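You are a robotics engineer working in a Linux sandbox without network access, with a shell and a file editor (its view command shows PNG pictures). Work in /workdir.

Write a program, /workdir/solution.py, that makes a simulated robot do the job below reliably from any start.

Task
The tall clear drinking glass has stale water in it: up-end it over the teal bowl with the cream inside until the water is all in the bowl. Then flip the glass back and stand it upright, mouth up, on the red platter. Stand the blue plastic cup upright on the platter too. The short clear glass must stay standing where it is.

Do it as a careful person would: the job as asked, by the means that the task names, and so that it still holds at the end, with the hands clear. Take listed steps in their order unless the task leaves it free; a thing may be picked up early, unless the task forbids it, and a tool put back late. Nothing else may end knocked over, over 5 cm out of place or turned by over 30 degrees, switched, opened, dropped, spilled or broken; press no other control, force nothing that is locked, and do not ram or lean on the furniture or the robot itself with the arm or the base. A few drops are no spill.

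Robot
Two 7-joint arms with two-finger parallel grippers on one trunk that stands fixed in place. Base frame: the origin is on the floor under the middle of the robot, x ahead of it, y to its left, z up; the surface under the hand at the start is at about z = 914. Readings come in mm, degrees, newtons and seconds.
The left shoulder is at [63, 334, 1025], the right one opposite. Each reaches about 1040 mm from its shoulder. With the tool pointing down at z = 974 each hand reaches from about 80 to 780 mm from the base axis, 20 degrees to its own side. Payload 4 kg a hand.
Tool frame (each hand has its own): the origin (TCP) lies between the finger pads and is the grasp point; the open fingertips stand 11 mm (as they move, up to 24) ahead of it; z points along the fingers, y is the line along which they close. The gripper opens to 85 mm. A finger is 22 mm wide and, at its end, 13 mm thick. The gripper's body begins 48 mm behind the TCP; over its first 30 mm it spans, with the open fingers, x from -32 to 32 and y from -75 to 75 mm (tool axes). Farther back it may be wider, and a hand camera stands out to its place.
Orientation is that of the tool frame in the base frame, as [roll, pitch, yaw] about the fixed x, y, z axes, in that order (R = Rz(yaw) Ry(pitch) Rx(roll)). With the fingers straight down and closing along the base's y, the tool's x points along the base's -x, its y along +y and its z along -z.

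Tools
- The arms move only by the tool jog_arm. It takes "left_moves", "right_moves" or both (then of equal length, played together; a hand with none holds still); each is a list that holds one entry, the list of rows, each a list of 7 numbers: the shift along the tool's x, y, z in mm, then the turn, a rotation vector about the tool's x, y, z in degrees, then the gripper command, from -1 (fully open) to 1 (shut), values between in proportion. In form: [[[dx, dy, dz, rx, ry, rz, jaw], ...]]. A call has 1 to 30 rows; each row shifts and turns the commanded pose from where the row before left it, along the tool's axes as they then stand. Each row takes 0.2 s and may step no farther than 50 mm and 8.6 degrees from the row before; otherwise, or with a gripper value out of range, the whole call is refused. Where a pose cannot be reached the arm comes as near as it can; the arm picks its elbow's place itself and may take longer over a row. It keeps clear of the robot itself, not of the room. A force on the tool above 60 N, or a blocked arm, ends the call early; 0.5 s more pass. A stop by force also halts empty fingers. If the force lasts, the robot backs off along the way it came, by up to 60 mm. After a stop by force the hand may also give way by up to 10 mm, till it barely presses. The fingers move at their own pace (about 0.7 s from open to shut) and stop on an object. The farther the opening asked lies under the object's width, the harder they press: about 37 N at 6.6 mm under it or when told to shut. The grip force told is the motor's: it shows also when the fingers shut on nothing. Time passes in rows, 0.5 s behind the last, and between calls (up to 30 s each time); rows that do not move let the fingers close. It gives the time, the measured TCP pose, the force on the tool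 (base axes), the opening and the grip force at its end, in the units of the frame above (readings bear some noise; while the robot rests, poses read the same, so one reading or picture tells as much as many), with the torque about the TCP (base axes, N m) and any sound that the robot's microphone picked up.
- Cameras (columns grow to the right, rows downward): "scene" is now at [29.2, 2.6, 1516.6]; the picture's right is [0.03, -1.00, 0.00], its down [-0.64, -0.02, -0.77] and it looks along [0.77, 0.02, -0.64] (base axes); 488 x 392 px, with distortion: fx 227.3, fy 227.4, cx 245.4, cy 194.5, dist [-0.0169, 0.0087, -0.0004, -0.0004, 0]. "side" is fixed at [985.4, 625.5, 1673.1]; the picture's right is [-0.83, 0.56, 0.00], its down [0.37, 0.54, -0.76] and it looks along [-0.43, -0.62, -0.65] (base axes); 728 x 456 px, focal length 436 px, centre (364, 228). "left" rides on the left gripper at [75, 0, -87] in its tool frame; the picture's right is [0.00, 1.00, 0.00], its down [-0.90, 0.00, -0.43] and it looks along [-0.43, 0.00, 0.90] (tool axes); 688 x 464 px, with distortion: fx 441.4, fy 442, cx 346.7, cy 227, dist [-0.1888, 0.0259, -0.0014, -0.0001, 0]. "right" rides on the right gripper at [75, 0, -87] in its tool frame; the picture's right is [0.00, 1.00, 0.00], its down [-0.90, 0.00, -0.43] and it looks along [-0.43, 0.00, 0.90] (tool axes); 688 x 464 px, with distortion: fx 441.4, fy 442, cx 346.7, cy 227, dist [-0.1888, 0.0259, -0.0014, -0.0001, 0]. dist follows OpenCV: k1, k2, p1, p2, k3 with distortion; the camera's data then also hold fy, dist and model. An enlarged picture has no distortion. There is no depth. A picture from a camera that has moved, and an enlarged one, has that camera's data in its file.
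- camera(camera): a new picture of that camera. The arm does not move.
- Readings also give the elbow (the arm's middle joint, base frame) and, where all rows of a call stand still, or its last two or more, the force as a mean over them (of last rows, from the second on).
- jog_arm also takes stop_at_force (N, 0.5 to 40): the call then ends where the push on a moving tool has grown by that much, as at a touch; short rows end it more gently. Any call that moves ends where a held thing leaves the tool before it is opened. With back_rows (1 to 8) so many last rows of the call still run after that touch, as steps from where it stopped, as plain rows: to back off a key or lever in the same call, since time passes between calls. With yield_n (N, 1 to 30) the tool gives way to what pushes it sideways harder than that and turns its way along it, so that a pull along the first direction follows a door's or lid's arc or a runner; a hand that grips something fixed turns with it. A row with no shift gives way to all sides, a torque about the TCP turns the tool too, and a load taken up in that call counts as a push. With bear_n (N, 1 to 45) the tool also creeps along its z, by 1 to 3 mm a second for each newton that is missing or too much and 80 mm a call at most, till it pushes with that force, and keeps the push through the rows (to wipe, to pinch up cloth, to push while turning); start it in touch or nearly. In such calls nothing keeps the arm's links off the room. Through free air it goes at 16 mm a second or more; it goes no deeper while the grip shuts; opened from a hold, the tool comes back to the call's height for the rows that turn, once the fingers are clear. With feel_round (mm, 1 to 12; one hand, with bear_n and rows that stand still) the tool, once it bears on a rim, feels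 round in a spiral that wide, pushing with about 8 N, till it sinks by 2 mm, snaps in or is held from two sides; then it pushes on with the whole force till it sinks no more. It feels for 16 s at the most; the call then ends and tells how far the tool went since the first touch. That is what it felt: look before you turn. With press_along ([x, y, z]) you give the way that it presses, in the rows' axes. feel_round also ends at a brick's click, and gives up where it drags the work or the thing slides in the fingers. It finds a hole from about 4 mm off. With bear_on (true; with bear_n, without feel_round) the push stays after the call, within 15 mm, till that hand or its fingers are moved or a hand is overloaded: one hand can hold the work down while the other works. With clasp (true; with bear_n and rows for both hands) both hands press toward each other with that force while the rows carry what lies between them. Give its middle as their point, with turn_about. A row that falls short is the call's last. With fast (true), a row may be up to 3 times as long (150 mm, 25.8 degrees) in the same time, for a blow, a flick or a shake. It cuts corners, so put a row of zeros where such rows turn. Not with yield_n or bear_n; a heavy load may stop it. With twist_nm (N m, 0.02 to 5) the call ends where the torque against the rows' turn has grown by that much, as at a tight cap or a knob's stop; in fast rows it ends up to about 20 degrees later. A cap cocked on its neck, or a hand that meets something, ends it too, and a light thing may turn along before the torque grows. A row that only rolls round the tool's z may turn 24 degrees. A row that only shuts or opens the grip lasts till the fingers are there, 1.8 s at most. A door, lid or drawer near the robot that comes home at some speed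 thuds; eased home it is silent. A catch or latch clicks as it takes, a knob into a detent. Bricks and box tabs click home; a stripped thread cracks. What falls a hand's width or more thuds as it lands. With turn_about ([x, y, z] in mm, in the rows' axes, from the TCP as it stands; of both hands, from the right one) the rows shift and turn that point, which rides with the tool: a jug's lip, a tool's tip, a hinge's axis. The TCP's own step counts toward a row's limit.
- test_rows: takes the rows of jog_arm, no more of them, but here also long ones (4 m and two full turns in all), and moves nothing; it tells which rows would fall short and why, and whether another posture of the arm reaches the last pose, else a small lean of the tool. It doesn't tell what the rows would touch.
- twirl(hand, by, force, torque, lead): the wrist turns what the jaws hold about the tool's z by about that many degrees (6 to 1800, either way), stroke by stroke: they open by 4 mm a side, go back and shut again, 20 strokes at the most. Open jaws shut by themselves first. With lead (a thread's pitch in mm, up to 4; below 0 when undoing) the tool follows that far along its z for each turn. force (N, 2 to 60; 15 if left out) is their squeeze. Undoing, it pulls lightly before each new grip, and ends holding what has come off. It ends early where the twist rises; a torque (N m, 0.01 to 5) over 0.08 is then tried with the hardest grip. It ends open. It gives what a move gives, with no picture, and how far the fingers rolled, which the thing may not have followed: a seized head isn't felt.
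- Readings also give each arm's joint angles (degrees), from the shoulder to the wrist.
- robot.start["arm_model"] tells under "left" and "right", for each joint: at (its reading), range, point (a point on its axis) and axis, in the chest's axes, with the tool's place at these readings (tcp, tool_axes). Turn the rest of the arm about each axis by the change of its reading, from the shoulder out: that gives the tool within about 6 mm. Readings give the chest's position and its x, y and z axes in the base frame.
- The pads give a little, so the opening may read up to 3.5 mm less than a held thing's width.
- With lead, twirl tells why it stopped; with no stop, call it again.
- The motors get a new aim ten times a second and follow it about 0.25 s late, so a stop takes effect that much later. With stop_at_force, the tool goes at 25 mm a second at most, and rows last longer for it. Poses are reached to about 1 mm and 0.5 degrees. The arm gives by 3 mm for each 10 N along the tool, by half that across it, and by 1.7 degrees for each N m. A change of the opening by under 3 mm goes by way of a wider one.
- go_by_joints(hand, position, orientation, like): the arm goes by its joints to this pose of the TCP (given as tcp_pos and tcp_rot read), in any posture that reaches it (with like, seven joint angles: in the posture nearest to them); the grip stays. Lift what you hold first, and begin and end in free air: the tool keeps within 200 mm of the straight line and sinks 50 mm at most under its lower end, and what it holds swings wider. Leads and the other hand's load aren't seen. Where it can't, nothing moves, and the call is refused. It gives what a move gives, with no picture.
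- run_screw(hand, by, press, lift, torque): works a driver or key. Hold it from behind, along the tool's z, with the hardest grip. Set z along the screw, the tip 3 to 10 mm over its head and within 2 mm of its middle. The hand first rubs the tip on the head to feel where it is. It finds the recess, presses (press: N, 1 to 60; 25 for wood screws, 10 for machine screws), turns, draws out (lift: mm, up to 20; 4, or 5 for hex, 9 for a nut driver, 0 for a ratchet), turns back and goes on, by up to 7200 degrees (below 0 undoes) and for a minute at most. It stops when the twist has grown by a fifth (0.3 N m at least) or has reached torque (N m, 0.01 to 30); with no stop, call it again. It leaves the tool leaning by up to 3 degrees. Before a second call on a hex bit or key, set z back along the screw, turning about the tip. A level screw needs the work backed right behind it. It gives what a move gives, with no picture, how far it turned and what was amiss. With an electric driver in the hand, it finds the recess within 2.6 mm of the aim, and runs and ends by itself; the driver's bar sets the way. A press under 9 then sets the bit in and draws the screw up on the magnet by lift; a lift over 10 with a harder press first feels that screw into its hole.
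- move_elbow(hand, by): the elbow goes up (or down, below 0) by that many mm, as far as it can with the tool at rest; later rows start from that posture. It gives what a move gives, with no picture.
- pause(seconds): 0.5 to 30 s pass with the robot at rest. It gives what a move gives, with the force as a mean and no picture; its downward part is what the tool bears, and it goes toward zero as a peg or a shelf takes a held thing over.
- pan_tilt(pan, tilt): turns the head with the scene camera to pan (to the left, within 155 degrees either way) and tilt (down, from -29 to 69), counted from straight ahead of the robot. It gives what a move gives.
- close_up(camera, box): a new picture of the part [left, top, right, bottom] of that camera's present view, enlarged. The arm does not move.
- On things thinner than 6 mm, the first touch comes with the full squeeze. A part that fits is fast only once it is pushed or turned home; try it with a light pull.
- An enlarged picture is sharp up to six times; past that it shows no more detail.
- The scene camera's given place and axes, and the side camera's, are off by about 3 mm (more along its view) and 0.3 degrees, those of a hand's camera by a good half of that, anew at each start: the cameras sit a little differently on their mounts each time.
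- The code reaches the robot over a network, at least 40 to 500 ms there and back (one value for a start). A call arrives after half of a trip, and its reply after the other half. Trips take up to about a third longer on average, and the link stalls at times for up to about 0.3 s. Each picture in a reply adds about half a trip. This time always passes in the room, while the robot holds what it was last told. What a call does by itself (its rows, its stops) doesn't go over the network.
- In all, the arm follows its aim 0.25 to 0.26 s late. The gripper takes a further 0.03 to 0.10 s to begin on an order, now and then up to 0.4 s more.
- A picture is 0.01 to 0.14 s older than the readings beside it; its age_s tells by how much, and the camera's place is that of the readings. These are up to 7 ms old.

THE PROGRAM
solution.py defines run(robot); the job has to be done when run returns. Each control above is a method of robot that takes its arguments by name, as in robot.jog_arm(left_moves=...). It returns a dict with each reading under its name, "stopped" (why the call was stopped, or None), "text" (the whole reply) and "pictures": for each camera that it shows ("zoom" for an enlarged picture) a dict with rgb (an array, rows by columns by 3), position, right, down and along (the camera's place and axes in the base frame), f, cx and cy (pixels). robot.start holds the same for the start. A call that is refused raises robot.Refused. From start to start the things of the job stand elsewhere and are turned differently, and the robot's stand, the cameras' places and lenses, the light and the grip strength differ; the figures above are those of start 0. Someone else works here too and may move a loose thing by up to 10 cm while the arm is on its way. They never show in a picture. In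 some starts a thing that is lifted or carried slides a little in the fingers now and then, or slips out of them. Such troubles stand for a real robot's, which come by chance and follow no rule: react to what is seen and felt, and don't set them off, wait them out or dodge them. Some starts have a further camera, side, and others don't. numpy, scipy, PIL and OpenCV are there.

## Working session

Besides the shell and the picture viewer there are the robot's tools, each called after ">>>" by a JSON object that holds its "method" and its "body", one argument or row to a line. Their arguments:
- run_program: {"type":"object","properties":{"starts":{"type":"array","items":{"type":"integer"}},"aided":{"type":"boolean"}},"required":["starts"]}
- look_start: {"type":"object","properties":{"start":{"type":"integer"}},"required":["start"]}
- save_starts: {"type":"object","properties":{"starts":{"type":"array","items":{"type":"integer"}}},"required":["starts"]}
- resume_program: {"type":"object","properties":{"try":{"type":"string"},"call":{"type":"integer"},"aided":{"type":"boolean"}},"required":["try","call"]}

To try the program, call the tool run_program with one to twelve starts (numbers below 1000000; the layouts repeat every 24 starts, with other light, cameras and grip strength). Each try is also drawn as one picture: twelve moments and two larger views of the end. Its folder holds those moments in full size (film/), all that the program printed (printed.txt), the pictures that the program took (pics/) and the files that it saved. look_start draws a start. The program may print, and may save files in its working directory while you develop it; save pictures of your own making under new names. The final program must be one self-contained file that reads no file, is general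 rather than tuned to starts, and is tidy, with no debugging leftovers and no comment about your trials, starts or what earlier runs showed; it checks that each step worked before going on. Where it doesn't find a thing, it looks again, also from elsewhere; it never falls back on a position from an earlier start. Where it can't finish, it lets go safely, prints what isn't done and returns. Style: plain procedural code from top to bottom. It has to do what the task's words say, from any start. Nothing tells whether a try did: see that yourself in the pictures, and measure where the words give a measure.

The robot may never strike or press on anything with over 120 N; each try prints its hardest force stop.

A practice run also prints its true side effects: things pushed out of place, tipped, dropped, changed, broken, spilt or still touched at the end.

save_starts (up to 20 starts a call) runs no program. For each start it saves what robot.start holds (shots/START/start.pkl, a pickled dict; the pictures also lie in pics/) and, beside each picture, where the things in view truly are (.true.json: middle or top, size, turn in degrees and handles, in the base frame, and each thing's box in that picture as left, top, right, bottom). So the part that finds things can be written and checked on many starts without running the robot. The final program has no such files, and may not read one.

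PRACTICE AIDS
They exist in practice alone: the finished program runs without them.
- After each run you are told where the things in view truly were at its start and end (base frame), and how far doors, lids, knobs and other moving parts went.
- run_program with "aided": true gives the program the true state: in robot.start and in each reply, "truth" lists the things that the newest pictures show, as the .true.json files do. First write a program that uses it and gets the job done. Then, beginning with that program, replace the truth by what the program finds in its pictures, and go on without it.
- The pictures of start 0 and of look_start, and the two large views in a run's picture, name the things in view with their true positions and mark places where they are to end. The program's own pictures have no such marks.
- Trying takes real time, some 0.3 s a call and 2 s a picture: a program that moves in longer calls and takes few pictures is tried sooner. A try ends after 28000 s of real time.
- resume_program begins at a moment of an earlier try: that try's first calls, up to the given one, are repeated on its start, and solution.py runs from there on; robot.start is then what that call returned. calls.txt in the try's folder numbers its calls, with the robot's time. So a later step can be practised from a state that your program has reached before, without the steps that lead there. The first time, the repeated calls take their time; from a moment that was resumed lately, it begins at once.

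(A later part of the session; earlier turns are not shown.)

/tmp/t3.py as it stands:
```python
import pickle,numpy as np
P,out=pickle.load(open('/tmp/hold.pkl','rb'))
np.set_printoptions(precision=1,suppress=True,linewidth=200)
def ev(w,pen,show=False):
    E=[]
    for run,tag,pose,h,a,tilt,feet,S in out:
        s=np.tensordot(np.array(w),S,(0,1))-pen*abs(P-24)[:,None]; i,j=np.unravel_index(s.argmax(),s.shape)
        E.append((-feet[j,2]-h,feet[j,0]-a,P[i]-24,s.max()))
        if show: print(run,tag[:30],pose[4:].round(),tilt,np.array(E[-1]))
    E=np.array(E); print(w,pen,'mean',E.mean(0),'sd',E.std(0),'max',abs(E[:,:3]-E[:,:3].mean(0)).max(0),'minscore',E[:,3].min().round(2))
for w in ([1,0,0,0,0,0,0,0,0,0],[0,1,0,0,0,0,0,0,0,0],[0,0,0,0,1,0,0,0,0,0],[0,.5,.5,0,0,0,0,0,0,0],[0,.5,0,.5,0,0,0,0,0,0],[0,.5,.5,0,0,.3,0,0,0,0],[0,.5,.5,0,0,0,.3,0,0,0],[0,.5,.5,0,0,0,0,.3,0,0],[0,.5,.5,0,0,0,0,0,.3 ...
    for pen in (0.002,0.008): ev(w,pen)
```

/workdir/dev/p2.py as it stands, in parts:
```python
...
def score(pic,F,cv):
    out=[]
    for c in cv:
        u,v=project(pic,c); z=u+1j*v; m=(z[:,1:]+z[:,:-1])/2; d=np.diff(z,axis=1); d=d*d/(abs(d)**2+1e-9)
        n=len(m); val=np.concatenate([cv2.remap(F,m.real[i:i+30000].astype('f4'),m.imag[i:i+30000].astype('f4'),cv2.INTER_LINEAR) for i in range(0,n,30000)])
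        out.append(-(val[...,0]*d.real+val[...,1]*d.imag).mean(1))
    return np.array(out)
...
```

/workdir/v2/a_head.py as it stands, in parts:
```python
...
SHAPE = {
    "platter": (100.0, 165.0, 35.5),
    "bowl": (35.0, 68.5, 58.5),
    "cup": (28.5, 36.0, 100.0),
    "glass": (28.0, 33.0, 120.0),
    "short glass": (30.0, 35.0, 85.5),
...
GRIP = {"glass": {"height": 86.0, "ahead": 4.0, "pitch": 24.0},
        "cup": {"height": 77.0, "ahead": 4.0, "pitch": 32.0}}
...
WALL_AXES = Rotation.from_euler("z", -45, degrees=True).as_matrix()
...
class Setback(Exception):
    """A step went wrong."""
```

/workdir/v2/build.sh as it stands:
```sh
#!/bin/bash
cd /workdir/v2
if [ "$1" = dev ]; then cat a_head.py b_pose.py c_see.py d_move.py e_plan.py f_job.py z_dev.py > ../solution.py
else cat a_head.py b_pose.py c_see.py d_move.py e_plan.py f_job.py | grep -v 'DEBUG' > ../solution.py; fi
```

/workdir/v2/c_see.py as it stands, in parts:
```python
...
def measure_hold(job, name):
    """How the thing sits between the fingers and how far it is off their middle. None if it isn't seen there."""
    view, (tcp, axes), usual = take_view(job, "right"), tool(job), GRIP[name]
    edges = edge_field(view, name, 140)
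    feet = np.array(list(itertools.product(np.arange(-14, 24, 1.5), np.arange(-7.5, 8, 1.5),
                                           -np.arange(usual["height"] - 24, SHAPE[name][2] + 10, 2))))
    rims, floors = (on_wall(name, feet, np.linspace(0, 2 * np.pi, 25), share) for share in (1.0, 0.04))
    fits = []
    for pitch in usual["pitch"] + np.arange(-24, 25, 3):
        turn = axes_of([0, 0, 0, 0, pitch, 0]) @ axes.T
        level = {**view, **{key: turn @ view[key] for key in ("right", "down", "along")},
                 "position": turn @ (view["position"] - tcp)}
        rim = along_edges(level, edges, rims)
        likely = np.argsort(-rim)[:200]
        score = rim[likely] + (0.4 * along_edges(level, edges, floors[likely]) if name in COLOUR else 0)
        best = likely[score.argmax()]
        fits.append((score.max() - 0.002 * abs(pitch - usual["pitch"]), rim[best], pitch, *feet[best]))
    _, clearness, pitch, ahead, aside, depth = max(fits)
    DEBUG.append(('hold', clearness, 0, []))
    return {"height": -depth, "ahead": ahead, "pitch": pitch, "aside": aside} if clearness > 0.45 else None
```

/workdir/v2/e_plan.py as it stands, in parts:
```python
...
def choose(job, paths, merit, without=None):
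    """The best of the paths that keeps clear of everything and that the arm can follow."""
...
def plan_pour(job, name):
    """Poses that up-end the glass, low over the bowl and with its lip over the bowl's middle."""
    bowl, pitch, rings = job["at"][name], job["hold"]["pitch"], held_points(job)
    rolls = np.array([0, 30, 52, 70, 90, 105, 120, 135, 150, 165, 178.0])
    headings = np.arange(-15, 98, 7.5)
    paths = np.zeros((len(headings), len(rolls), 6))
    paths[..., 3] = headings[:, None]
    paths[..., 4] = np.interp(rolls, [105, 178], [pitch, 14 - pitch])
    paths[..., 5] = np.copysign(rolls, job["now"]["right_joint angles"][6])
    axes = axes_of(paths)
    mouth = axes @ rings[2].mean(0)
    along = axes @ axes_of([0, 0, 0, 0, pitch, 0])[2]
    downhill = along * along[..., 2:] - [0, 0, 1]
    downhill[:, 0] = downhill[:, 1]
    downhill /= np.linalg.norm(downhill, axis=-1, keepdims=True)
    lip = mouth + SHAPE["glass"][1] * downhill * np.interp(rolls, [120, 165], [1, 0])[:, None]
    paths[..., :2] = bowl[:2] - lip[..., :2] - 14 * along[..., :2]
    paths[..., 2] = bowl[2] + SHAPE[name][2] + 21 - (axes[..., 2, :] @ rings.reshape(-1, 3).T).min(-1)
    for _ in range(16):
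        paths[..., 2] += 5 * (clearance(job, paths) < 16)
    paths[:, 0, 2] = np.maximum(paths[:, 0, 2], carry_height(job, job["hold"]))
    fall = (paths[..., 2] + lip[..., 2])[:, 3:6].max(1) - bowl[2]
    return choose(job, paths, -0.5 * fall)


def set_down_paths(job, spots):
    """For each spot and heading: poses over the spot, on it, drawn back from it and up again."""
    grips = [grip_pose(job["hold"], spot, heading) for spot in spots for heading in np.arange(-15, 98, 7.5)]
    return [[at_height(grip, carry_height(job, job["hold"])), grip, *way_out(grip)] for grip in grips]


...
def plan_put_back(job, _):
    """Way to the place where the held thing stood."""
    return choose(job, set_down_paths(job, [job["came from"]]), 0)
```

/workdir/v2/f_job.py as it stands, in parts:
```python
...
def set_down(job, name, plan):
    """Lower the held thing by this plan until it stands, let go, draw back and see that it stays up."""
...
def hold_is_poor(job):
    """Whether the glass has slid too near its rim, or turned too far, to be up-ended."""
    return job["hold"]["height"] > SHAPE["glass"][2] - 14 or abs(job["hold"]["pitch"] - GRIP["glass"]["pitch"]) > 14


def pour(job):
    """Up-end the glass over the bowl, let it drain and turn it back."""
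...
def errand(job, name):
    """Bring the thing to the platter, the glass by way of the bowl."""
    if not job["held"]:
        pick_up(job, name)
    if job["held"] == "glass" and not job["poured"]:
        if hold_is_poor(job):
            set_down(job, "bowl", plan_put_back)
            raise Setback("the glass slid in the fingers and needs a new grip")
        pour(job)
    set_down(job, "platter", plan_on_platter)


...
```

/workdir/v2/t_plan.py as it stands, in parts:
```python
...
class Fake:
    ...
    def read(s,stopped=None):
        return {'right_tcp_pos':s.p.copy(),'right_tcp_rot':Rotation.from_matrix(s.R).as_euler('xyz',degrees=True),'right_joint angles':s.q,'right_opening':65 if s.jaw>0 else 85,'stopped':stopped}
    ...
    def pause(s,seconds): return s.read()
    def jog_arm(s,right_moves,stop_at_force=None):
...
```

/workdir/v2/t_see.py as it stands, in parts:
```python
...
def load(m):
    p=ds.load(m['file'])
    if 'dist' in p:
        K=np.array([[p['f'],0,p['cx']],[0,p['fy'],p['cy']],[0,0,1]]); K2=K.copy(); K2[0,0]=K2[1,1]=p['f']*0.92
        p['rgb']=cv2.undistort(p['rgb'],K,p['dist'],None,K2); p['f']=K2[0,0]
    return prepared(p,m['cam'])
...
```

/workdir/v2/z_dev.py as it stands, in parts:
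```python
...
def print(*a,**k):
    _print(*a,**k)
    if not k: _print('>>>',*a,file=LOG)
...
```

```bash
cd /workdir; grep -B8 -A4 "MOVED cup" runs/010_start9/log.txt | cut -c1-170; sed -n '/^6[0-9]/p' runs/010_start9/calls.txt | cut -c1-120; cat >> /tmp/t3.py <<'EOF'
print()
def ev2(w,pen,cap):
    E=[]
    for run,tag,pose,h,a,tilt,feet,S in out:
        s=np.tensordot(np.array(w),S,(0,1))-pen*np.minimum(abs(P-24),cap)[:,None]; i,j=np.unravel_index(s.argmax(),s.shape)
        E.append((-feet[j,2]-h,feet[j,0]-a,P[i]-24,s.max()))
    E=np.array(E); print(w,pen,cap,'mean',E.mean(0),'sd',E.std(0),'max',abs(E[:,:3]).max(0),'minscore',E[:,3].min().round(2))
for pen,cap in ((.008,9),(.01,9),(.012,6),(.008,12)): ev2([0,0,0,0,1,0,0,0,0,0],pen,cap)
EOF
python3 /tmp/t3.py | tail -4
```

```text
      hold {'height': 82.0, 'ahead': 5.5, 'pitch': 24.0, 'aside': 1.5} 0.76
51 90s set_down [ 795  163 1048   60   24    0] q [ 16  56 -18  53 -56  28  81] F2 o60 e [ 395 -241 1259]
54 95s set_down [ 795  161 1005   60   24    0] q [ 14  59 -23  56 -58  24  89] F1 o60 e [ 414 -250 1244] stopped in row 19 (right hand): the force on the tool changed by
55 98s set_jaw<set_down [ 795  162 1004   60   24    0] q [ 13  59 -23  56 -58  24  90] F1 o85 e [ 413 -254 1242]
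56 101s set_down [ 769  116 1119   60   24    0] q [ 11  46 -19  59 -53  32  77] F1 o85 e [ 359 -277 1317]
60 109s regroup [ 370 -322 1193   45   24    0] q [-69  -9  -7 122 -62  95 118] F1 o85 e [  32 -269 1439]
65 115s come_over<pick_up [ 563  -64 1120   45   32    0] q [-31  14 -53 112 -64  15  86] F1 o85 e [ 137 -383 1436]
69 119s pick_up [ 562  -66 1021   45   32    0] q [-38  44 -80 121 -54 -21  92] F1 o85 e [ 280 -514 1329]
      MOVED cup [600.0, -27.0, 964.0] -> [540.0, 18.0, 964.0] tilt 0
      see cup [539.7  19.5] err 1.6 said 1.8 support 0.41 second 0.00 [0.66] 
>>> Setback: the cup is no longer in front of the fingers
71 125s regroup [ 370 -318 1190   45   24    0] q [-141   36 -120  122  -36   54   85] F0 o85 e [-137 -472 1371]
76 131s come_over<pick_up [ 532  -37 1120   83   32    0] q [-34  35 -63  92 -30  46  83] F1 o85 e [ 252 -472 1370]
60 109.3 s jog_arm
61 109.4 s close_up
62 109.6 s close_up
63 109.9 s close_up
64 111.3 s test_rows
65 115.2 s jog_arm
66 115.3 s close_up
67 115.6 s close_up
68 115.8 s close_up
69 119.4 s jog_arm
[0, 0, 0, 0, 1, 0, 0, 0, 0, 0] 0.008 9 mean [-0.4 -1.   0.5  0.7] sd [1.9 2.1 1.3 0.1] max [5.2 4.8 3. ] minscore 0.51
[0, 0, 0, 0, 1, 0, 0, 0, 0, 0] 0.01 9 mean [-0.5 -1.1  0.3  0.7] sd [1.9 2.  1.1 0.1] max [5.2 4.8 3. ] minscore 0.51
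[0, 0, 0, 0, 1, 0, 0, 0, 0, 0] 0.012 6 mean [-0.6 -1.2  0.1  0.7] sd [1.9 2.1 0.8 0.1] max [5.2 5.5 3. ] minscore 0.51
[0, 0, 0, 0, 1, 0, 0, 0, 0, 0] 0.008 12 mean [-0.4 -1.   0.5  0.7] sd [1.9 2.1 1.3 0.1] max [5.2 4.8 3. ] minscore 0.51
```

```bash
cd /workdir/v2; python3 - <<'EOF'
import re
def sub(f,a,b):
    s=open(f).read(); assert s.count(a)==1,(f,a); open(f,'w').write(s.replace(a,b))
sub('a_head.py','"glass": (28.0, 33.0, 120.0)','"glass": (28.0, 32.5, 120.0)')
sub('c_see.py','fits.append((score.max() - 0.002 * abs(pitch - usual["pitch"]), rim[best], pitch, *feet[best]))',
 'fits.append((score.max() - 0.01 * min(abs(pitch - usual["pitch"]), 9), rim[best], pitch, *feet[best]))')
sub('e_plan.py','for _ in range(16):','for _ in range(30):')
sub('e_plan.py','''    """Way to the place where the held thing stood."""
    return choose(job, set_down_paths(job, [job["came from"]]), 0)''','''    """Way to the place where the held thing stood, or to a free one near it, away from the counter's edge."""
    steps = np.array(list(itertools.product((0, 45, 90), (-45, 0, 45), (0,)))) @ WALL_AXES.T
    paths = set_down_paths(job, job["came from"] + steps)
    return choose(job, paths, np.repeat(-0.2 * np.linalg.norm(steps, axis=1), len(paths) // len(steps)))''')
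sub('f_job.py','''    """Whether the glass has slid too near its rim, or turned too far, to be up-ended."""
    return job["hold"]["height"] > SHAPE["glass"][2] - 14 or abs(job["hold"]["pitch"] - GRIP["glass"]["pitch"]) > 14
''','''    """Whether the held thing has slid too far to be stood inside the platter's rim, or to be up-ended."""
    height, turned = job["hold"]["height"], abs(job["hold"]["pitch"] - GRIP[job["held"]]["pitch"])
    return height < 58 or not job["poured"] and (height > SHAPE["glass"][2] - 16 or turned > 14)
''')
sub('f_job.py','''    if job["held"] == "glass" and not job["poured"]:
        if hold_is_poor(job):
            set_down(job, "bowl", plan_put_back)
            raise Setback("the glass slid in the fingers and needs a new grip")
        pour(job)
''','''    if hold_is_poor(job):
        set_down(job, "platter", plan_put_back)
        raise Setback(f"the {name} slid in the fingers and needs a new grip")
    if not job["poured"]:
        pour(job)
''')
EOF
./build.sh dev; cd ..; cat > st.sh <<'EOF'
#!/bin/bash
# usage: st.sh RUN  -> short digest
for d in $(ls -d runs/$1_start* | sort -t t -k3 -n); do echo "== $d $(tail -1 $d/log.txt | cut -c1-40)"; grep -E ">>> Setback|MOVED|SLID|BAD|TEST|REFUSED|hold None|stopped" $d/log.txt | grep -v "changed by as much" | sed 's/^ *//; s/q \[[^]]*\]//' | cut -c1-${2:-130} | head -${3:-14}; done
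EOF
chmod +x st.sh
```

```text
(no output)
```

>>> {"method": "run_program", "body": {
  "starts": [16,17,18,19,20,21,22,23,1,2],
  "aided": true
}}

```text
start 16: the program ran to its end; ended at 258 s after 187 calls; force stops 0; side effects: none; picture: runs/011_start16/film.png
truly, at the start (base frame, mm): water glass middle [488.0, -64.0, 974.0], turned -135.0 degrees; soup bowl middle [638.0, -109.0, 944.0], turned -33.0 degrees; red platter middle [757.0, 205.0, 933.0], turned 137.0 degrees; plastic cup middle [522.0, 113.0, 964.0], turned 12.0 degrees; short glass middle [813.0, -120.0, 957.0], turned -135.0 degrees
truly, at the end (base frame, mm): water glass middle [803.0, 229.0, 980.0], turned -142.0 degrees; soup bowl middle [638.0, -109.0, 944.0], turned -33.0 degrees; red platter middle [757.0, 205.0, 933.0], turned 137.0 degrees; plastic cup middle [714.0, 177.0, 970.0], turned -17.0 degrees; short glass middle [813.0, -120.0, 957.0], turned -135.0 degrees
truly, parts that move: wide top drawer slides from 0 (shut) to 453 (open) mm: 0 at the start, 0 to 0 on the way, 0 at the end
Setback: things keep shifting near the platter
Setback: the glass or the bowl shifted before the pour
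Setback: the glass slid in the fingers and needs a new grip
Setback: the glass or the bowl shifted before the pour
Done: the water is in the bowl, and the glass and the cup stand on the platter.

start 17: the program ran to its end; ended at 382 s after 184 calls; force stops 0; side effects: water glass n5 tipped; spilled 59 ml or g; something was spilt; picture: runs/011_start17/film.png
truly, at the start (base frame, mm): water glass middle [488.0, -134.0, 974.0], turned -135.0 degrees; soup bowl middle [648.0, -163.0, 944.0], turned -64.0 degrees; red platter middle [792.0, 99.0, 933.0], turned -135.0 degrees; plastic cup middle [467.0, -33.0, 964.0], turned -40.0 degrees; short glass middle [813.0, -191.0, 957.0], turned -135.0 degrees
truly, at the end (base frame, mm): water glass middle [458.0, -272.0, 944.0], turned 31.0 degrees; soup bowl middle [649.0, -163.0, 944.0], turned -63.0 degrees; red platter middle [792.0, 99.0, 933.0], turned -135.0 degrees; plastic cup middle [467.0, -33.0, 964.0], turned -40.0 degrees; short glass middle [813.0, -191.0, 957.0], turned -135.0 degrees
truly, parts that move: wide top drawer slides from 0 (shut) to 453 (open) mm: 0 at the start, 0 to 0 on the way, 0 at the end
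Setback: stopped in row 13 (right hand): the held thing left the tool; the commanded pose is now the measured one
Setback: not found standing: glass
Setback: not found standing: glass
Setback: not found standing: glass
Setback: not found standing: glass
Setback: not found standing: glass
Setback: not found standing: glass
Setback: not found standing: glass
Setback: not found standing: glass
Setback: not found standing: glass
Setback: not found standing: glass
Setback: not found standing: glass
Not done: pour the water into the bowl; stand the glass on the platter; stand the cup on the platter

start 18: the program ran to its end; ended at 200 s after 107 calls; force stops 0; side effects: none; picture: runs/011_start18/film.png
truly, at the start (base frame, mm): water glass middle [453.0, -28.0, 974.0], turned -135.0 degrees; soup bowl middle [602.0, -78.0, 944.0], turned -141.0 degrees; red platter middle [724.0, 211.0, 933.0], turned -130.0 degrees; plastic cup middle [520.0, 70.0, 964.0], turned 167.0 degrees; short glass middle [778.0, -85.0, 957.0], turned -135.0 degrees
truly, at the end (base frame, mm): water glass middle [764.0, 217.0, 980.0], turned -142.0 degrees; soup bowl middle [602.0, -78.0, 944.0], turned -141.0 degrees; red platter middle [724.0, 211.0, 933.0], turned -130.0 degrees; plastic cup middle [695.0, 174.0, 970.0], turned 160.0 degrees; short glass middle [778.0, -85.0, 957.0], turned -135.0 degrees
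truly, parts that move: wide top drawer slides from 0 (shut) to 453 (open) mm: 0 at the start, 0 to 0 on the way, 0 at the end
Setback: the platter has been moved
Setback: the platter has been moved
Done: the water is in the bowl, and the glass and the cup stand on the platter.

start 19: the program ran to its end; ended at 142 s after 84 calls; force stops 0; side effects: none; picture: runs/011_start19/film.png
truly, at the start (base frame, mm): water glass middle [488.0, -64.0, 974.0], turned -135.0 degrees; soup bowl middle [670.0, -216.0, 944.0], turned 132.0 degrees; red platter middle [792.0, 170.0, 933.0], turned -135.0 degrees; plastic cup middle [642.0, -18.0, 964.0], turned 129.0 degrees; short glass middle [813.0, -120.0, 957.0], turned -135.0 degrees
truly, at the end (base frame, mm): water glass middle [839.0, 195.0, 980.0], turned -150.0 degrees; soup bowl middle [670.0, -216.0, 944.0], turned 132.0 degrees; red platter middle [792.0, 170.0, 933.0], turned -135.0 degrees; plastic cup middle [744.0, 159.0, 970.0], turned 121.0 degrees; short glass middle [813.0, -120.0, 957.0], turned -135.0 degrees
truly, parts that move: wide top drawer slides from 0 (shut) to 453 (open) mm: 0 at the start, 0 to 0 on the way, 0 at the end
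Done: the water is in the bowl, and the glass and the cup stand on the platter.

start 20: the program ran to its end; ended at 151 s after 83 calls; force stops 0; side effects: none; picture: runs/011_start20/film.png
truly, at the start (base frame, mm): water glass middle [453.0, -170.0, 974.0], turned -135.0 degrees; soup bowl middle [637.0, -307.0, 944.0], turned -88.0 degrees; red platter middle [733.0, 78.0, 933.0], turned -140.0 degrees; plastic cup middle [534.0, -66.0, 964.0], turned 170.0 degrees; short glass middle [778.0, -226.0, 957.0], turned -135.0 degrees
truly, at the end (base frame, mm): water glass middle [773.0, 112.0, 980.0], turned -129.0 degrees; soup bowl middle [637.0, -307.0, 944.0], turned -88.0 degrees; red platter middle [733.0, 78.0, 933.0], turned -140.0 degrees; plastic cup middle [696.0, 48.0, 970.0], turned 176.0 degrees; short glass middle [778.0, -226.0, 957.0], turned -135.0 degrees
truly, parts that move: wide top drawer slides from 0 (shut) to 453 (open) mm: 0 at the start, 0 to 0 on the way, 0 at the end
Done: the water is in the bowl, and the glass and the cup stand on the platter.

start 21: the program ran to its end; ended at 154 s after 88 calls; force stops 0; side effects: none; picture: runs/011_start21/film.png
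truly, at the start (base frame, mm): water glass middle [523.0, -99.0, 974.0], turned -135.0 degrees; soup bowl middle [716.0, -230.0, 944.0], turned -138.0 degrees; red platter middle [771.0, 136.0, 933.0], turned 121.0 degrees; plastic cup middle [597.0, -41.0, 964.0], turned 140.0 degrees; short glass middle [849.0, -155.0, 957.0], turned -135.0 degrees
truly, at the end (base frame, mm): water glass middle [813.0, 181.0, 980.0], turned -142.0 degrees; soup bowl middle [716.0, -230.0, 944.0], turned -138.0 degrees; red platter middle [771.0, 136.0, 933.0], turned 121.0 degrees; plastic cup middle [730.0, 104.0, 970.0], turned 126.0 degrees; short glass middle [849.0, -155.0, 957.0], turned -135.0 degrees
truly, parts that move: wide top drawer slides from 0 (shut) to 453 (open) mm: 0 at the start, 0 to 0 on the way, 0 at the end
Done: the water is in the bowl, and the glass and the cup stand on the platter.

start 22: the program ran to its end; ended at 153 s after 84 calls; force stops 0; side effects: none; picture: runs/011_start22/film.png
truly, at the start (base frame, mm): water glass middle [453.0, -99.0, 974.0], turned -135.0 degrees; soup bowl middle [591.0, -140.0, 944.0], turned 44.0 degrees; red platter middle [757.0, 134.0, 933.0], turned -135.0 degrees; plastic cup middle [525.0, -18.0, 964.0], turned -177.0 degrees; short glass middle [778.0, -156.0, 957.0], turned -135.0 degrees
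truly, at the end (base frame, mm): water glass middle [805.0, 152.0, 980.0], turned -150.0 degrees; soup bowl middle [591.0, -140.0, 944.0], turned 44.0 degrees; red platter middle [757.0, 134.0, 933.0], turned -135.0 degrees; plastic cup middle [711.0, 118.0, 970.0], turned 168.0 degrees; short glass middle [778.0, -156.0, 957.0], turned -135.0 degrees
truly, parts that move: wide top drawer slides from 0 (shut) to 453 (open) mm: 0 at the start, 0 to 0 on the way, 0 at the end
Done: the water is in the bowl, and the glass and the cup stand on the platter.

start 23: the program ran to its end; ended at 149 s after 84 calls; force stops 0; side effects: none; picture: runs/011_start23/film.png
truly, at the start (base frame, mm): water glass middle [417.0, -134.0, 974.0], turned -135.0 degrees; soup bowl middle [554.0, -177.0, 944.0], turned 134.0 degrees; red platter middle [721.0, 99.0, 933.0], turned -135.0 degrees; plastic cup middle [459.0, 35.0, 964.0], turned -51.0 degrees; short glass middle [742.0, -191.0, 957.0], turned -135.0 degrees
truly, at the end (base frame, mm): water glass middle [772.0, 114.0, 980.0], turned -140.0 degrees; soup bowl middle [554.0, -177.0, 944.0], turned 134.0 degrees; red platter middle [721.0, 99.0, 933.0], turned -135.0 degrees; plastic cup middle [679.0, 82.0, 970.0], turned -74.0 degrees; short glass middle [742.0, -191.0, 957.0], turned -135.0 degrees
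truly, parts that move: wide top drawer slides from 0 (shut) to 453 (open) mm: 0 at the start, 0 to 0 on the way, 0 at the end
Done: the water is in the bowl, and the glass and the cup stand on the platter.

start 1: the program ran to its end; ended at 153 s after 84 calls; force stops 0; side effects: none; picture: runs/011_start1/film.png
truly, at the start (base frame, mm): water glass middle [488.0, -64.0, 974.0], turned -135.0 degrees; soup bowl middle [605.0, -147.0, 944.0], turned -118.0 degrees; red platter middle [792.0, 170.0, 933.0], turned -135.0 degrees; plastic cup middle [544.0, 22.0, 964.0], turned 158.0 degrees; short glass middle [813.0, -120.0, 957.0], turned -135.0 degrees
truly, at the end (base frame, mm): water glass middle [837.0, 186.0, 980.0], turned 179.0 degrees; soup bowl middle [605.0, -147.0, 944.0], turned -118.0 degrees; red platter middle [792.0, 170.0, 933.0], turned -135.0 degrees; plastic cup middle [742.0, 148.0, 970.0], turned 142.0 degrees; short glass middle [813.0, -120.0, 957.0], turned -135.0 degrees
truly, parts that move: wide top drawer slides from 0 (shut) to 453 (open) mm: 0 at the start, 0 to 0 on the way, 0 at the end
Done: the water is in the bowl, and the glass and the cup stand on the platter.

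start 2: the program ran to its end; ended at 161 s after 83 calls; force stops 0; side effects: none; picture: runs/011_start2/film.png
truly, at the start (base frame, mm): water glass middle [453.0, -99.0, 974.0], turned -135.0 degrees; soup bowl middle [595.0, -182.0, 944.0], turned 156.0 degrees; red platter middle [779.0, 132.0, 933.0], turned -136.0 degrees; plastic cup middle [523.0, -16.0, 964.0], turned 178.0 degrees; short glass middle [778.0, -156.0, 957.0], turned -135.0 degrees
truly, at the end (base frame, mm): water glass middle [833.0, 147.0, 980.0], turned -142.0 degrees; soup bowl middle [595.0, -182.0, 944.0], turned 157.0 degrees; red platter middle [779.0, 132.0, 933.0], turned -136.0 degrees; plastic cup middle [739.0, 114.0, 970.0], turned 163.0 degrees; short glass middle [778.0, -156.0, 957.0], turned -135.0 degrees
truly, parts that move: wide top drawer slides from 0 (shut) to 453 (open) mm: 0 at the start, 0 to 0 on the way, 0 at the end
Done: the water is in the bowl, and the glass and the cup stand on the platter.
```

```bash
cd /workdir; sed "s/'height': //; s/'ahead': //; s/'pitch': //; s/'aside': //; s/q \[[^]]*\]//; s/e \[[^]]*\]//" runs/011_start17/log.txt | head -40 | cut -c1-170; echo; grep -v "see short" runs/011_start16/log.txt | sed "s/'height': //; s/'ahead': //; s/'pitch': //; s/'aside': //; s/q \[[^]]*\]//; s/e \[[^]]*\]//" | head -90 | cut -c1-110
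```

```text
1 6s swing<regroup [ 349 -141 1256   90   90  -90]  F1 o85 
2 9s swing<regroup [ 299 -250 1190   45   50  -60]  F1 o85 
3 14s swing<regroup [ 370 -320 1190   45   24    0]  F1 o85 
8 24s come_over<pick_up [ 452 -182 1119   52   24    0]  F0 o85 
12 30s pick_up [ 456 -181 1024   52   24    0]  F1 o85 
      see glass [ 490.5 -136.3] err 3.4 said 1.5 support 0.40 second 0.00 [0.65] 
14 34s pick_up [ 488 -139 1001   53   24    0]  F0 o85 
      hold {86.0, 2.5, 24.0, 0.0} 0.60
16 37s set_jaw<pick_up [ 488 -139 1001   53   24    0]  F1 o64 
      MOVED glass [488.0, -134.0, 974.0] -> [490.0, -136.0, 974.0] tilt 0
17 41s pick_up [ 488 -140 1126   53   24    0]  F1 o0  stopped in row 13 (right hand): the held thing left the tool; the commanded pose is now the measured one
      HELD glass [-218.1   52.5  -42.4] tilt 87 z 894.0
>>> Setback: stopped in row 13 (right hand): the held thing left the tool; the commanded pose is now the measured one
18 44s regroup [ 370 -319 1191   45   24    0]  F1 o0 
      MOVED glass [452.0, -274.0, 945.0] -> [458.0, -272.0, 944.0] tilt 88
19 47s set_jaw<regroup [ 370 -319 1190   45   24    0]  F1 o85 
      see glass NONE support 0.12 second 0.11 [0.18, 0.14, 0.37] 
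      see glass NONE support 0.12 second 0.11 [0.12, 0.4, 0.06] 
26 62s swing<look [ 370 -319 1190   45   24    0]  F2 o85 
      see glass NONE support 0.14 second 0.08 [0.21, 0.09, 0.39] 
30 71s swing<look [ 370 -319 1190   45   24    0]  F1 o85 
      see glass NONE support 0.15 second 0.10 [0.2, 0.11, 0.4] 
>>> Setback: not found standing: glass
34 78s regroup [ 371 -321 1190   45   24    0]  F1 o85 
      see glass NONE support 0.11 second 0.09 [0.19, 0.11, 0.36] 
      see glass NONE support 0.11 second 0.09 [0.2, 0.11, 0.36] 
41 92s swing<look [ 371 -321 1190   45   24    0]  F0 o85 
      see glass NONE support 0.13 second 0.10 [0.13, 0.41, 0.07] 
45 101s swing<look [ 371 -321 1190   45   24    0]  F1 o85 
      see glass NONE support 0.10 second 0.08 [0.19, 0.11, 0.35] 
>>> Setback: not found standing: glass
49 108s regroup [ 370 -320 1189   45   24    0]  F1 o85 
      see glass NONE support 0.10 second 0.10 [0.19, 0.1, 0.35] 
      see glass NONE support 0.11 second 0.10 [0.15, 0.11, 0.36] 
56 122s swing<look [ 370 -320 1189   45   24    0]  F1 o85 
      see glass NONE support 0.15 second 0.11 [0.18, 0.09, 0.4] 
60 129s swing<look [ 370 -320 1189   45   24    0]  F1 o85 
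      see glass NONE support 0.16 second 0.13 [0.19, 0.11, 0.41] 
>>> Setback: not found standing: glass
64 136s regroup [ 370 -319 1191   45   24    0]  F1 o85 

1 6s swing<regroup [ 351 -135 1223  -90   90   90]  F1 o85 
2 9s swing<regroup [ 300 -250 1190   45   50  -60]  F1 o85 
3 13s swing<regroup [ 370 -320 1190   45   24    0]  F1 o85 
8 22s come_over<pick_up [ 464 -119 1119   68   24    0]  F1 o85 
12 25s pick_up [ 466 -118 1024   67   24    0]  F1 o85 
      see glass [487.6 -66. ] err 2.0 said 1.6 support 0.44 second 0.07 [0.69] 
14 28s pick_up [ 487  -70 1000   68   24    0]  F1 o85 
      hold {86.0, 4.0, 24.0, 1.5} 0.68
16 30s set_jaw<pick_up [ 486  -70 1000   68   24   -1]  F1 o60 
17 34s pick_up [ 487  -70 1131   67   24    0]  F3 o63 
      HELD glass [-54.5   2.4  21. ] tilt 4 z 1010.0
      hold {106.0, -11.0, 6.0, 0.0} 0.60
20 37s come_over<set_down [ 492  -56 1151   67    6    0]  F2 o63 
      hold {120.0, -0.5, 24.0, -1.5} 0.67
25 41s come_over<set_down [ 488  -66 1167   68   24    0]  F3 o63 
      SLID glass [-56.    1.8  23.9] tilt 2 z 1045.0
      hold {108.0, -11.0, 6.0, -1.5} 0.65
30 45s come_over<set_down [ 492  -56 1153   68    6    0]  F3 o63 
      SLID glass [-59.    2.2  24. ] tilt 18 z 1022.0
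      hold {126.0, -2.0, 24.0, -1.5} 0.59
35 49s come_over<set_down [ 489  -64 1173   67   24    0]  F3 o63 
      hold {104.0, -6.5, 24.0, -1.5} 0.48
>>> Setback: things keep shifting near the platter
39 54s regroup [ 370 -319 1190   45   24    0]  F3 o63 
43 59s come_over<pour [ 613  -95 1149   67   24    0]  F3 o63 
      hold {78.0, 22.0, 24.0, -6.0} 0.72
48 63s come_over<pour [ 603 -115 1125   68   24    0]  F3 o63 
      SLID glass [-62.3   1.8  26.1] tilt 3 z 995.0
      hold {68.0, 23.5, 18.0, -4.5} 0.75
53 66s come_over<pour [ 603 -116 1114   68   18    0]  F3 o63 
      hold {72.0, 20.5, 15.0, -4.5} 0.78
57 72s pour [ 563  -90 1076   67   18   52]  F2 o63 
      hold {126.0, -3.5, 24.0, -1.5} 0.53
>>> Setback: the glass or the bowl shifted before the pour
59 79s regroup [ 369 -319 1189   45   24    0]  F3 o63 
63 84s come_over<set_down [ 489  -64 1172   67   24    0]  F3 o63 
      hold {128.0, -6.5, 24.0, -1.5} 0.55
67 88s set_down [ 490  -63 1082   68   24    0]  F4 o63 
70 92s set_down [ 490  -62 1045   68   23    0]  F1 o63  stopped in row 16 (right hand): the force on the tool
71 94s set_jaw<set_down [ 490  -62 1045   68   23    0]  F1 o85 
      SLID glass [-63.3   3.6  33. ] tilt 0 z 914.0
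72 96s set_down [ 469 -111 1119   67   24    0]  F0 o85 
>>> Setback: the glass slid in the fingers and needs a new grip
76 102s regroup [ 369 -319 1191   45   24    0]  F1 o85 
81 107s come_over<pick_up [ 474 -113 1119   67   24    0]  F0 o85 
85 111s pick_up [ 472 -114 1024   68   24    0]  F1 o85 
      see glass [494.3 -61. ] err 2.2 said 1.6 support 0.40 second 0.06 [0.65] 
87 113s pick_up [ 494  -64 1000   67   24    0]  F1 o85 
      hold {86.0, 4.0, 24.0, 0.0} 0.66
89 115s set_jaw<pick_up [ 493  -64 1001   67   24    0]  F2 o60 
90 119s pick_up [ 493  -66 1132   67   24    0]  F1 o60 
      HELD glass [-22.   -0.5  15.5] tilt 0 z 1046.0
      hold {84.0, 4.0, 27.0, -1.5} 0.74
93 122s come_over<pour [ 610 -100 1130   68   24    0]  F3 o60 
      hold {88.0, 5.5, 30.0, -1.5} 0.80
98 125s come_over<pour [ 608 -101 1133   67   30    0]  F3 o60 
      hold {86.0, 5.5, 30.0, -1.5} 0.73
102 130s pour [ 588  -80 1090   68   30   52]  F3 o60 
      hold {86.0, 4.0, 24.0, -1.5} 0.79
>>> Setback: the glass or the bowl shifted before the pour
104 137s regroup [ 370 -319 1190   45   24    0]  F2 o60 
108 142s come_over<pour [ 609 -102 1133   67   24    0]  F2 o60 
      hold {88.0, 5.5, 30.0, -1.5} 0.82
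113 145s come_over<pour [ 609 -101 1132   67   30    0]  F3 o60 
      hold {84.0, 4.0, 24.0, -1.5} 0.68
118 149s come_over<pour [ 608 -101 1132   68   24    0]  F3 o60 
      hold {86.0, 4.0, 24.0, -1.5} 0.75
122 154s pour [ 586  -82 1088   68   24   52]  F3 o60 
      hold {86.0, 4.0, 24.0, -1.5} 0.82
126 160s pour [ 594  -75 1052   67   24   87]  F3 o60 
127 164s pour [ 614  -84 1046   67   17  120]  F2 o60 
128 168s pour [ 638 -104 1110   67  -10  178]  F3 o60 
129 171s pour [ 638 -104 1110   67  -10  178]  F2 o60 
      hold {82.0, 1.0, 24.0, -1.5} 0.60
131 176s pour [ 597  -77 1063   68   24   95]  F3 o60 
      SLID glass [-14.7   0.9  21. ] tilt 80 z 997.0
132 180s pour [ 608 -101 1147   68   24    0]  F2 o60 
      SLID glass [-11.4   1.   21.1] tilt 10 z 1062.0
      hold {78.0, 7.0, 30.0, -1.5} 0.79
135 185s come_over<set_down [ 796  223 1123   60   30    0]  F2 o60 
      hold {78.0, 5.5, 27.0, -1.5} 0.82
139 189s set_down [ 797  221 1040   60   30    0]  F2 o60 
      SLID glass [-14.    0.7  19.6] tilt 1 z 957.0
142 194s set_down [ 798  221 1002   60   30    0]  F2 o60  stopped in row 17 (right hand): the force on the to
143 195s set_jaw<set_down [ 798  221 1002   60   30    0]  F0 o85 
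144 198s set_down [ 773  178 1119   60   30    0]  F1 o85 
148 204s regroup [ 558  -86 1118   52   24    0]  F0 o85 
149 208s regroup [ 368 -319 1188   45   24    0]  F1 o85 
154 214s come_over<pick_up [ 523   61 1120   90   32    0]  F1 o85 
158 218s pick_up [ 522   60 1023   90   32    0]  F1 o85 
```

View /workdir/runs/011_start17/film.png

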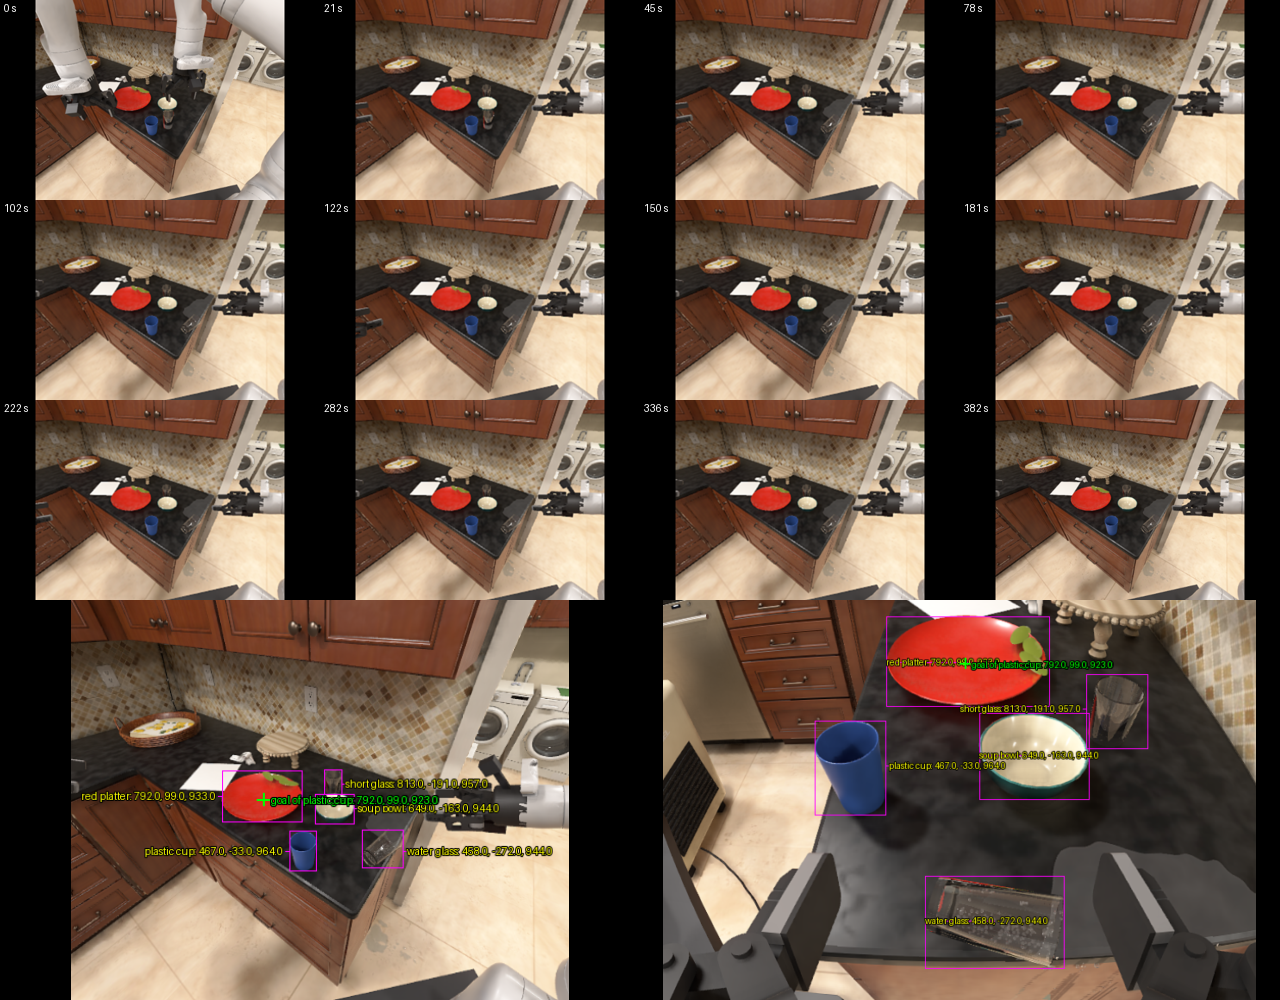

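```bash
cd /workdir; cat > solution.py <<'EOF'
import numpy as np
def show(tag,r):
    g=[t for t in r.get('truth',[]) if t['name']=='water glass']
    print(tag,round(r['t'],1),r['right_tcp_pos'],'o',r['right_opening'],'G',r['right_grip_force'],'F',r['right_contact_force'],g and (g[0]['centre'],g[0]['tilt']),r['stopped'])
def run(robot):
    show('start',robot.start)
    c,s=np.cos(np.radians(24)),np.sin(np.radians(24))
    for i in range(3):
        show('rest',robot.jog_arm(right_moves=[[[0,0,0,0,0,0,1]]]))
    for i in range(8):
        r=robot.jog_arm(right_moves=[[[8*c,0,-8*s,0,0,0,1]]*2]); show('lift',r)
        if r['stopped']: print(r['text'][:600]); break
EOF
for s in 17 16 18; do python3 - <<EOF
import pickle
M,_=pickle.load(open('runs/011_start$s/meta.pkl','rb'))
print([(m['now']['right_opening'],m['now']['right_grip_force']) for m in M if m['held']][::6])
EOF
done
```

```text
[]
[(63.1, 22.9), (63.1, 22.6), (63.1, 22.9), (63.1, 22.8), (63.1, 22.9), (63.1, 22.6), (60.5, 22.4), (60.5, 23.1), (60.5, 23.2), (60.5, 22.6), (60.0, 21.6), (69.2, 20.7)]
[(62.9, 27.7), (62.9, 27.3), (61.8, 23.8), (61.8, 23.3), (60.6, 27.6), (70.3, 25.4)]
```

>>> {"method": "resume_program", "body": {
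  "try": "011_start17",
  "call": 16,
  "aided": true
}}

```text
start 17: the program ran to its end; ended at 48 s after 9 calls; force stops 0; side effects: water glass n5 tipped; plastic beaker tipped; spilled 58 ml or g; something was spilt; picture: runs/012_start17/film.png
truly, at the start (base frame, mm): water glass middle [488.0, -134.0, 974.0], turned -135.0 degrees; soup bowl middle [648.0, -163.0, 944.0], turned -64.0 degrees; red platter middle [792.0, 99.0, 933.0], turned -135.0 degrees; plastic cup middle [467.0, -33.0, 964.0], turned -40.0 degrees; short glass middle [813.0, -191.0, 957.0], turned -135.0 degrees
truly, at the end (base frame, mm): water glass middle [433.0, -68.0, 944.0], turned -138.0 degrees; soup bowl middle [648.0, -163.0, 944.0], turned -64.0 degrees; red platter middle [792.0, 99.0, 933.0], turned -135.0 degrees; plastic cup middle [293.0, -84.0, 35.0], turned 49.0 degrees; short glass middle [813.0, -191.0, 957.0], turned -135.0 degrees
truly, parts that move: wide top drawer slides from 0 (shut) to 453 (open) mm: 0 at the start, 0 to 0 on the way, 0 at the end
start 35.9 [487.2, -138.6, 1001.4] o 64.4 G 27.4 F [-2.2, 0.2, 2.3] ([490.0, -135.0, 974.0], 1) None
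rest 37.2 [487.3, -138.6, 1001.4] o 64.4 G 27.4 F [-1.5, 0.8, 3.0] ([490.0, -135.0, 974.0], 1) None
rest 38.4 [487.4, -138.6, 1001.4] o 64.4 G 28.2 F [-0.9, 0.3, 2.0] ([490.0, -135.0, 974.0], 1) None
rest 39.6 [487.5, -138.6, 1001.4] o 64.4 G 27.4 F [-1.3, 1.2, 2.9] ([490.0, -135.0, 974.0], 1) None
lift 40.9 [488.0, -140.2, 1017.0] o 64.4 G 27.2 F [0.5, -0.3, -3.4] ([491.0, -136.0, 990.0], 1) None
lift 42.3 [489.0, -139.7, 1032.7] o 64.4 G 27.4 F [0.5, -0.5, -3.4] ([491.0, -136.0, 1005.0], 1) None
lift 43.6 [488.7, -140.2, 1049.0] o 64.4 G 27.8 F [0.0, 0.4, -3.8] ([491.0, -136.0, 1022.0], 0) None
lift 44.9 [488.4, -140.2, 1064.5] o 64.4 G 27.5 F [-0.2, 0.5, -3.0] ([491.0, -136.0, 1037.0], 1) None
lift 46.2 [488.5, -139.3, 1081.4] o 59.7 G 2.1 F [1.0, 0.2, 0.2] ([474.0, -103.0, 982.0], 29) None
lift 47.4 [488.8, -139.4, 1080.6] o 0.0 G 22.7 F [-0.5, -0.4, -0.1] ([432.0, -69.0, 944.0], 88) stopped in row 1 (right hand): the held thing left the tool; the commanded pose is now the measured one
t: 47.4
left_tcp_pos: [399.8, 350.0, 1215.4]
left_tcp_rot: [-179.5, -70.1, -55.2]
left_contact_force: [-0.6, -0.2, -1.0]
left_ft_torque: [-0.01, -0.03, 0.01]
left_opening: 85.4
left_grip_force: 0.1
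left_joint angles: [69.2, -59.9, 58.0, 111.8, -1.0, 51.6, 52.5]
left_elbow: [-59.8, 670.0, 1240.9]
right_tcp_pos: [488.8, -139.4, 1080.6]
right_tcp_rot: [-180.0, -65.7, 52.7]
right_contact_force: [-0.5, -0.4, -0.1]
right_ft_torque: [0.01, 0.0, -0.03]
right_opening: 0.0
right_grip_force: 22.7
right_joint angles: [-30.0, 8.3, -24.7, 130.7, -94.0, 48.7, 133.7]
right_elbow: [106.0, -365.2, 1440.2]
right
```

```bash
cd /workdir; cat > solution.py <<'EOF'
import numpy as np
def show(tag,r):
    g=[t for t in r.get('truth',[]) if t['name']=='water glass']
    print(tag,round(r['t'],1),r['right_tcp_pos'],'o',r['right_opening'],'G',r['right_grip_force'],'F',r['right_contact_force'],g and (g[0]['centre'],g[0]['tilt']),r['stopped'])
def run(robot):
    c,s=np.cos(np.radians(24)),np.sin(np.radians(24))
    def row(up,fw,j): return [up*c+fw*s,0,-up*s+fw*c,0,0,0,j]
    show('low',robot.jog_arm(right_moves=[[row(0,-3,-1)]+[row(-10,0,-1)]*3]))
    show('shut',robot.jog_arm(right_moves=[[row(0,0,1)]*3]))
    for i in range(2):
        r=robot.jog_arm(right_moves=[[row(10,0,1)]*7]); show('lift',r)
        if r['stopped']: break
    show('rest',robot.pause(seconds=2))
EOF
```

```text
(no output)
```

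>>> {"method": "resume_program", "body": {
  "try": "011_start17",
  "call": 14,
  "aided": true
}}

```text
start 17: the program ran to its end; ended at 44 s after 5 calls; force stops 0; side effects: none; picture: runs/013_start17/film.png
truly, at the start (base frame, mm): water glass middle [488.0, -134.0, 974.0], turned -135.0 degrees; soup bowl middle [648.0, -163.0, 944.0], turned -64.0 degrees; red platter middle [792.0, 99.0, 933.0], turned -135.0 degrees; plastic cup middle [467.0, -33.0, 964.0], turned -40.0 degrees; short glass middle [813.0, -191.0, 957.0], turned -135.0 degrees
truly, at the end (base frame, mm): water glass middle [492.0, -137.0, 974.0], turned -149.0 degrees; soup bowl middle [648.0, -163.0, 944.0], turned -64.0 degrees; red platter middle [792.0, 99.0, 933.0], turned -135.0 degrees; plastic cup middle [467.0, -33.0, 964.0], turned -40.0 degrees; short glass middle [813.0, -191.0, 957.0], turned -135.0 degrees
truly, parts that move: wide top drawer slides from 0 (shut) to 453 (open) mm: 0 at the start, 0 to 0 on the way, 0 at the end
low 34.2 [486.3, -141.3, 970.2] o 85.4 G 0.1 F [0.7, -0.3, -0.5] ([488.0, -134.0, 974.0], 0) None
shut 36.1 [486.4, -141.6, 970.4] o 61.0 G 28.3 F [0.4, 0.4, -0.5] ([491.0, -136.0, 974.0], 0) None
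lift 38.4 [486.3, -142.7, 1040.5] o 61.0 G 28.0 F [0.3, 0.5, -2.7] ([491.0, -137.0, 1044.0], 0) None
lift 40.7 [486.4, -142.2, 1090.1] o 0.2 G 22.4 F [-0.6, 0.3, 0.4] ([492.0, -137.0, 974.0], 0) stopped in row 7 (right hand): the held thing left the tool; the commanded pose is now the measured one
rest 43.7 [486.2, -142.1, 1089.8] o 0.2 G 22.8 F [0.4, -0.1, 0.6] ([492.0, -137.0, 974.0], 0) None
```

>>> {"method": "resume_program", "body": {
  "try": "011_start16",
  "call": 14,
  "aided": true
}}

```text
start 16: the program ran to its end; ended at 37 s after 5 calls; force stops 0; side effects: water glass n5 is still touched; picture: runs/014_start16/film.png
truly, at the start (base frame, mm): water glass middle [488.0, -64.0, 974.0], turned -135.0 degrees; soup bowl middle [638.0, -109.0, 944.0], turned -33.0 degrees; red platter middle [757.0, 205.0, 933.0], turned 137.0 degrees; plastic cup middle [522.0, 113.0, 964.0], turned 12.0 degrees; short glass middle [813.0, -120.0, 957.0], turned -135.0 degrees
truly, at the end (base frame, mm): water glass middle [486.0, -69.0, 1086.0], turned -135.0 degrees; soup bowl middle [638.0, -109.0, 944.0], turned -33.0 degrees; red platter middle [757.0, 205.0, 933.0], turned 137.0 degrees; plastic cup middle [522.0, 113.0, 964.0], turned 12.0 degrees; short glass middle [813.0, -120.0, 957.0], turned -135.0 degrees
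truly, parts that move: wide top drawer slides from 0 (shut) to 453 (open) mm: 0 at the start, 0 to 0 on the way, 0 at the end
low 29.2 [486.1, -72.4, 969.7] o 85.2 G 0.1 F [0.6, -0.2, 0.4] ([488.0, -64.0, 974.0], 0) None
shut 30.8 [485.8, -72.6, 969.8] o 57.8 G 22.9 F [-0.1, 0.7, 0.1] ([489.0, -64.0, 974.0], 0) None
lift 32.7 [485.4, -72.5, 1039.6] o 60.0 G 22.7 F [1.1, -0.5, -4.0] ([487.0, -69.0, 1017.0], 7) None
lift 34.7 [484.6, -73.0, 1109.9] o 60.0 G 22.5 F [0.2, -0.1, -2.6] ([486.0, -69.0, 1087.0], 7) None
rest 37.4 [484.4, -72.9, 1109.4] o 60.0 G 23.0 F [0.4, 0.4, -3.0] ([486.0, -69.0, 1086.0], 7) None
```

>>> {"method": "resume_program", "body": {
  "try": "010_start4",
  "call": 14,
  "aided": true
}}

```text
start 4: the program ran to its end; ended at 43 s after 5 calls; force stops 0; side effects: water glass n5 is still touched; picture: runs/015_start4/film.png
truly, at the start (base frame, mm): water glass middle [417.0, -64.0, 974.0], turned -135.0 degrees; soup bowl middle [522.0, -140.0, 944.0], turned -124.0 degrees; red platter middle [704.0, 193.0, 933.0], turned 48.0 degrees; plastic cup middle [388.0, 70.0, 964.0], turned 43.0 degrees; short glass middle [742.0, -120.0, 957.0], turned -135.0 degrees
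truly, at the end (base frame, mm): water glass middle [417.0, -63.0, 1087.0], turned -136.0 degrees; soup bowl middle [522.0, -141.0, 944.0], turned -125.0 degrees; red platter middle [704.0, 193.0, 933.0], turned 48.0 degrees; plastic cup middle [388.0, 70.0, 964.0], turned 43.0 degrees; short glass middle [742.0, -120.0, 957.0], turned -135.0 degrees
truly, parts that move: wide top drawer slides from 0 (shut) to 453 (open) mm: 0 at the start, 0 to 0 on the way, 0 at the end
low 33.4 [416.7, -72.3, 971.9] o 85.3 G 0.1 F [-1.2, 2.2, 3.0] ([417.0, -64.0, 974.0], 0) None
shut 35.1 [417.9, -74.5, 970.0] o 62.1 G 28.6 F [0.5, -1.8, 0.6] ([418.0, -63.0, 974.0], 0) None
lift 37.2 [417.4, -74.7, 1038.6] o 62.1 G 27.9 F [-0.4, -0.4, -2.1] ([417.0, -63.0, 1043.0], 1) None
lift 39.9 [416.9, -74.0, 1108.4] o 64.5 G 28.1 F [-0.4, 0.1, -0.5] ([417.0, -63.0, 1087.0], 1) None
rest 42.6 [417.0, -74.1, 1108.4] o 64.5 G 28.2 F [0.5, -0.3, -0.2] ([417.0, -63.0, 1087.0], 1) None
```

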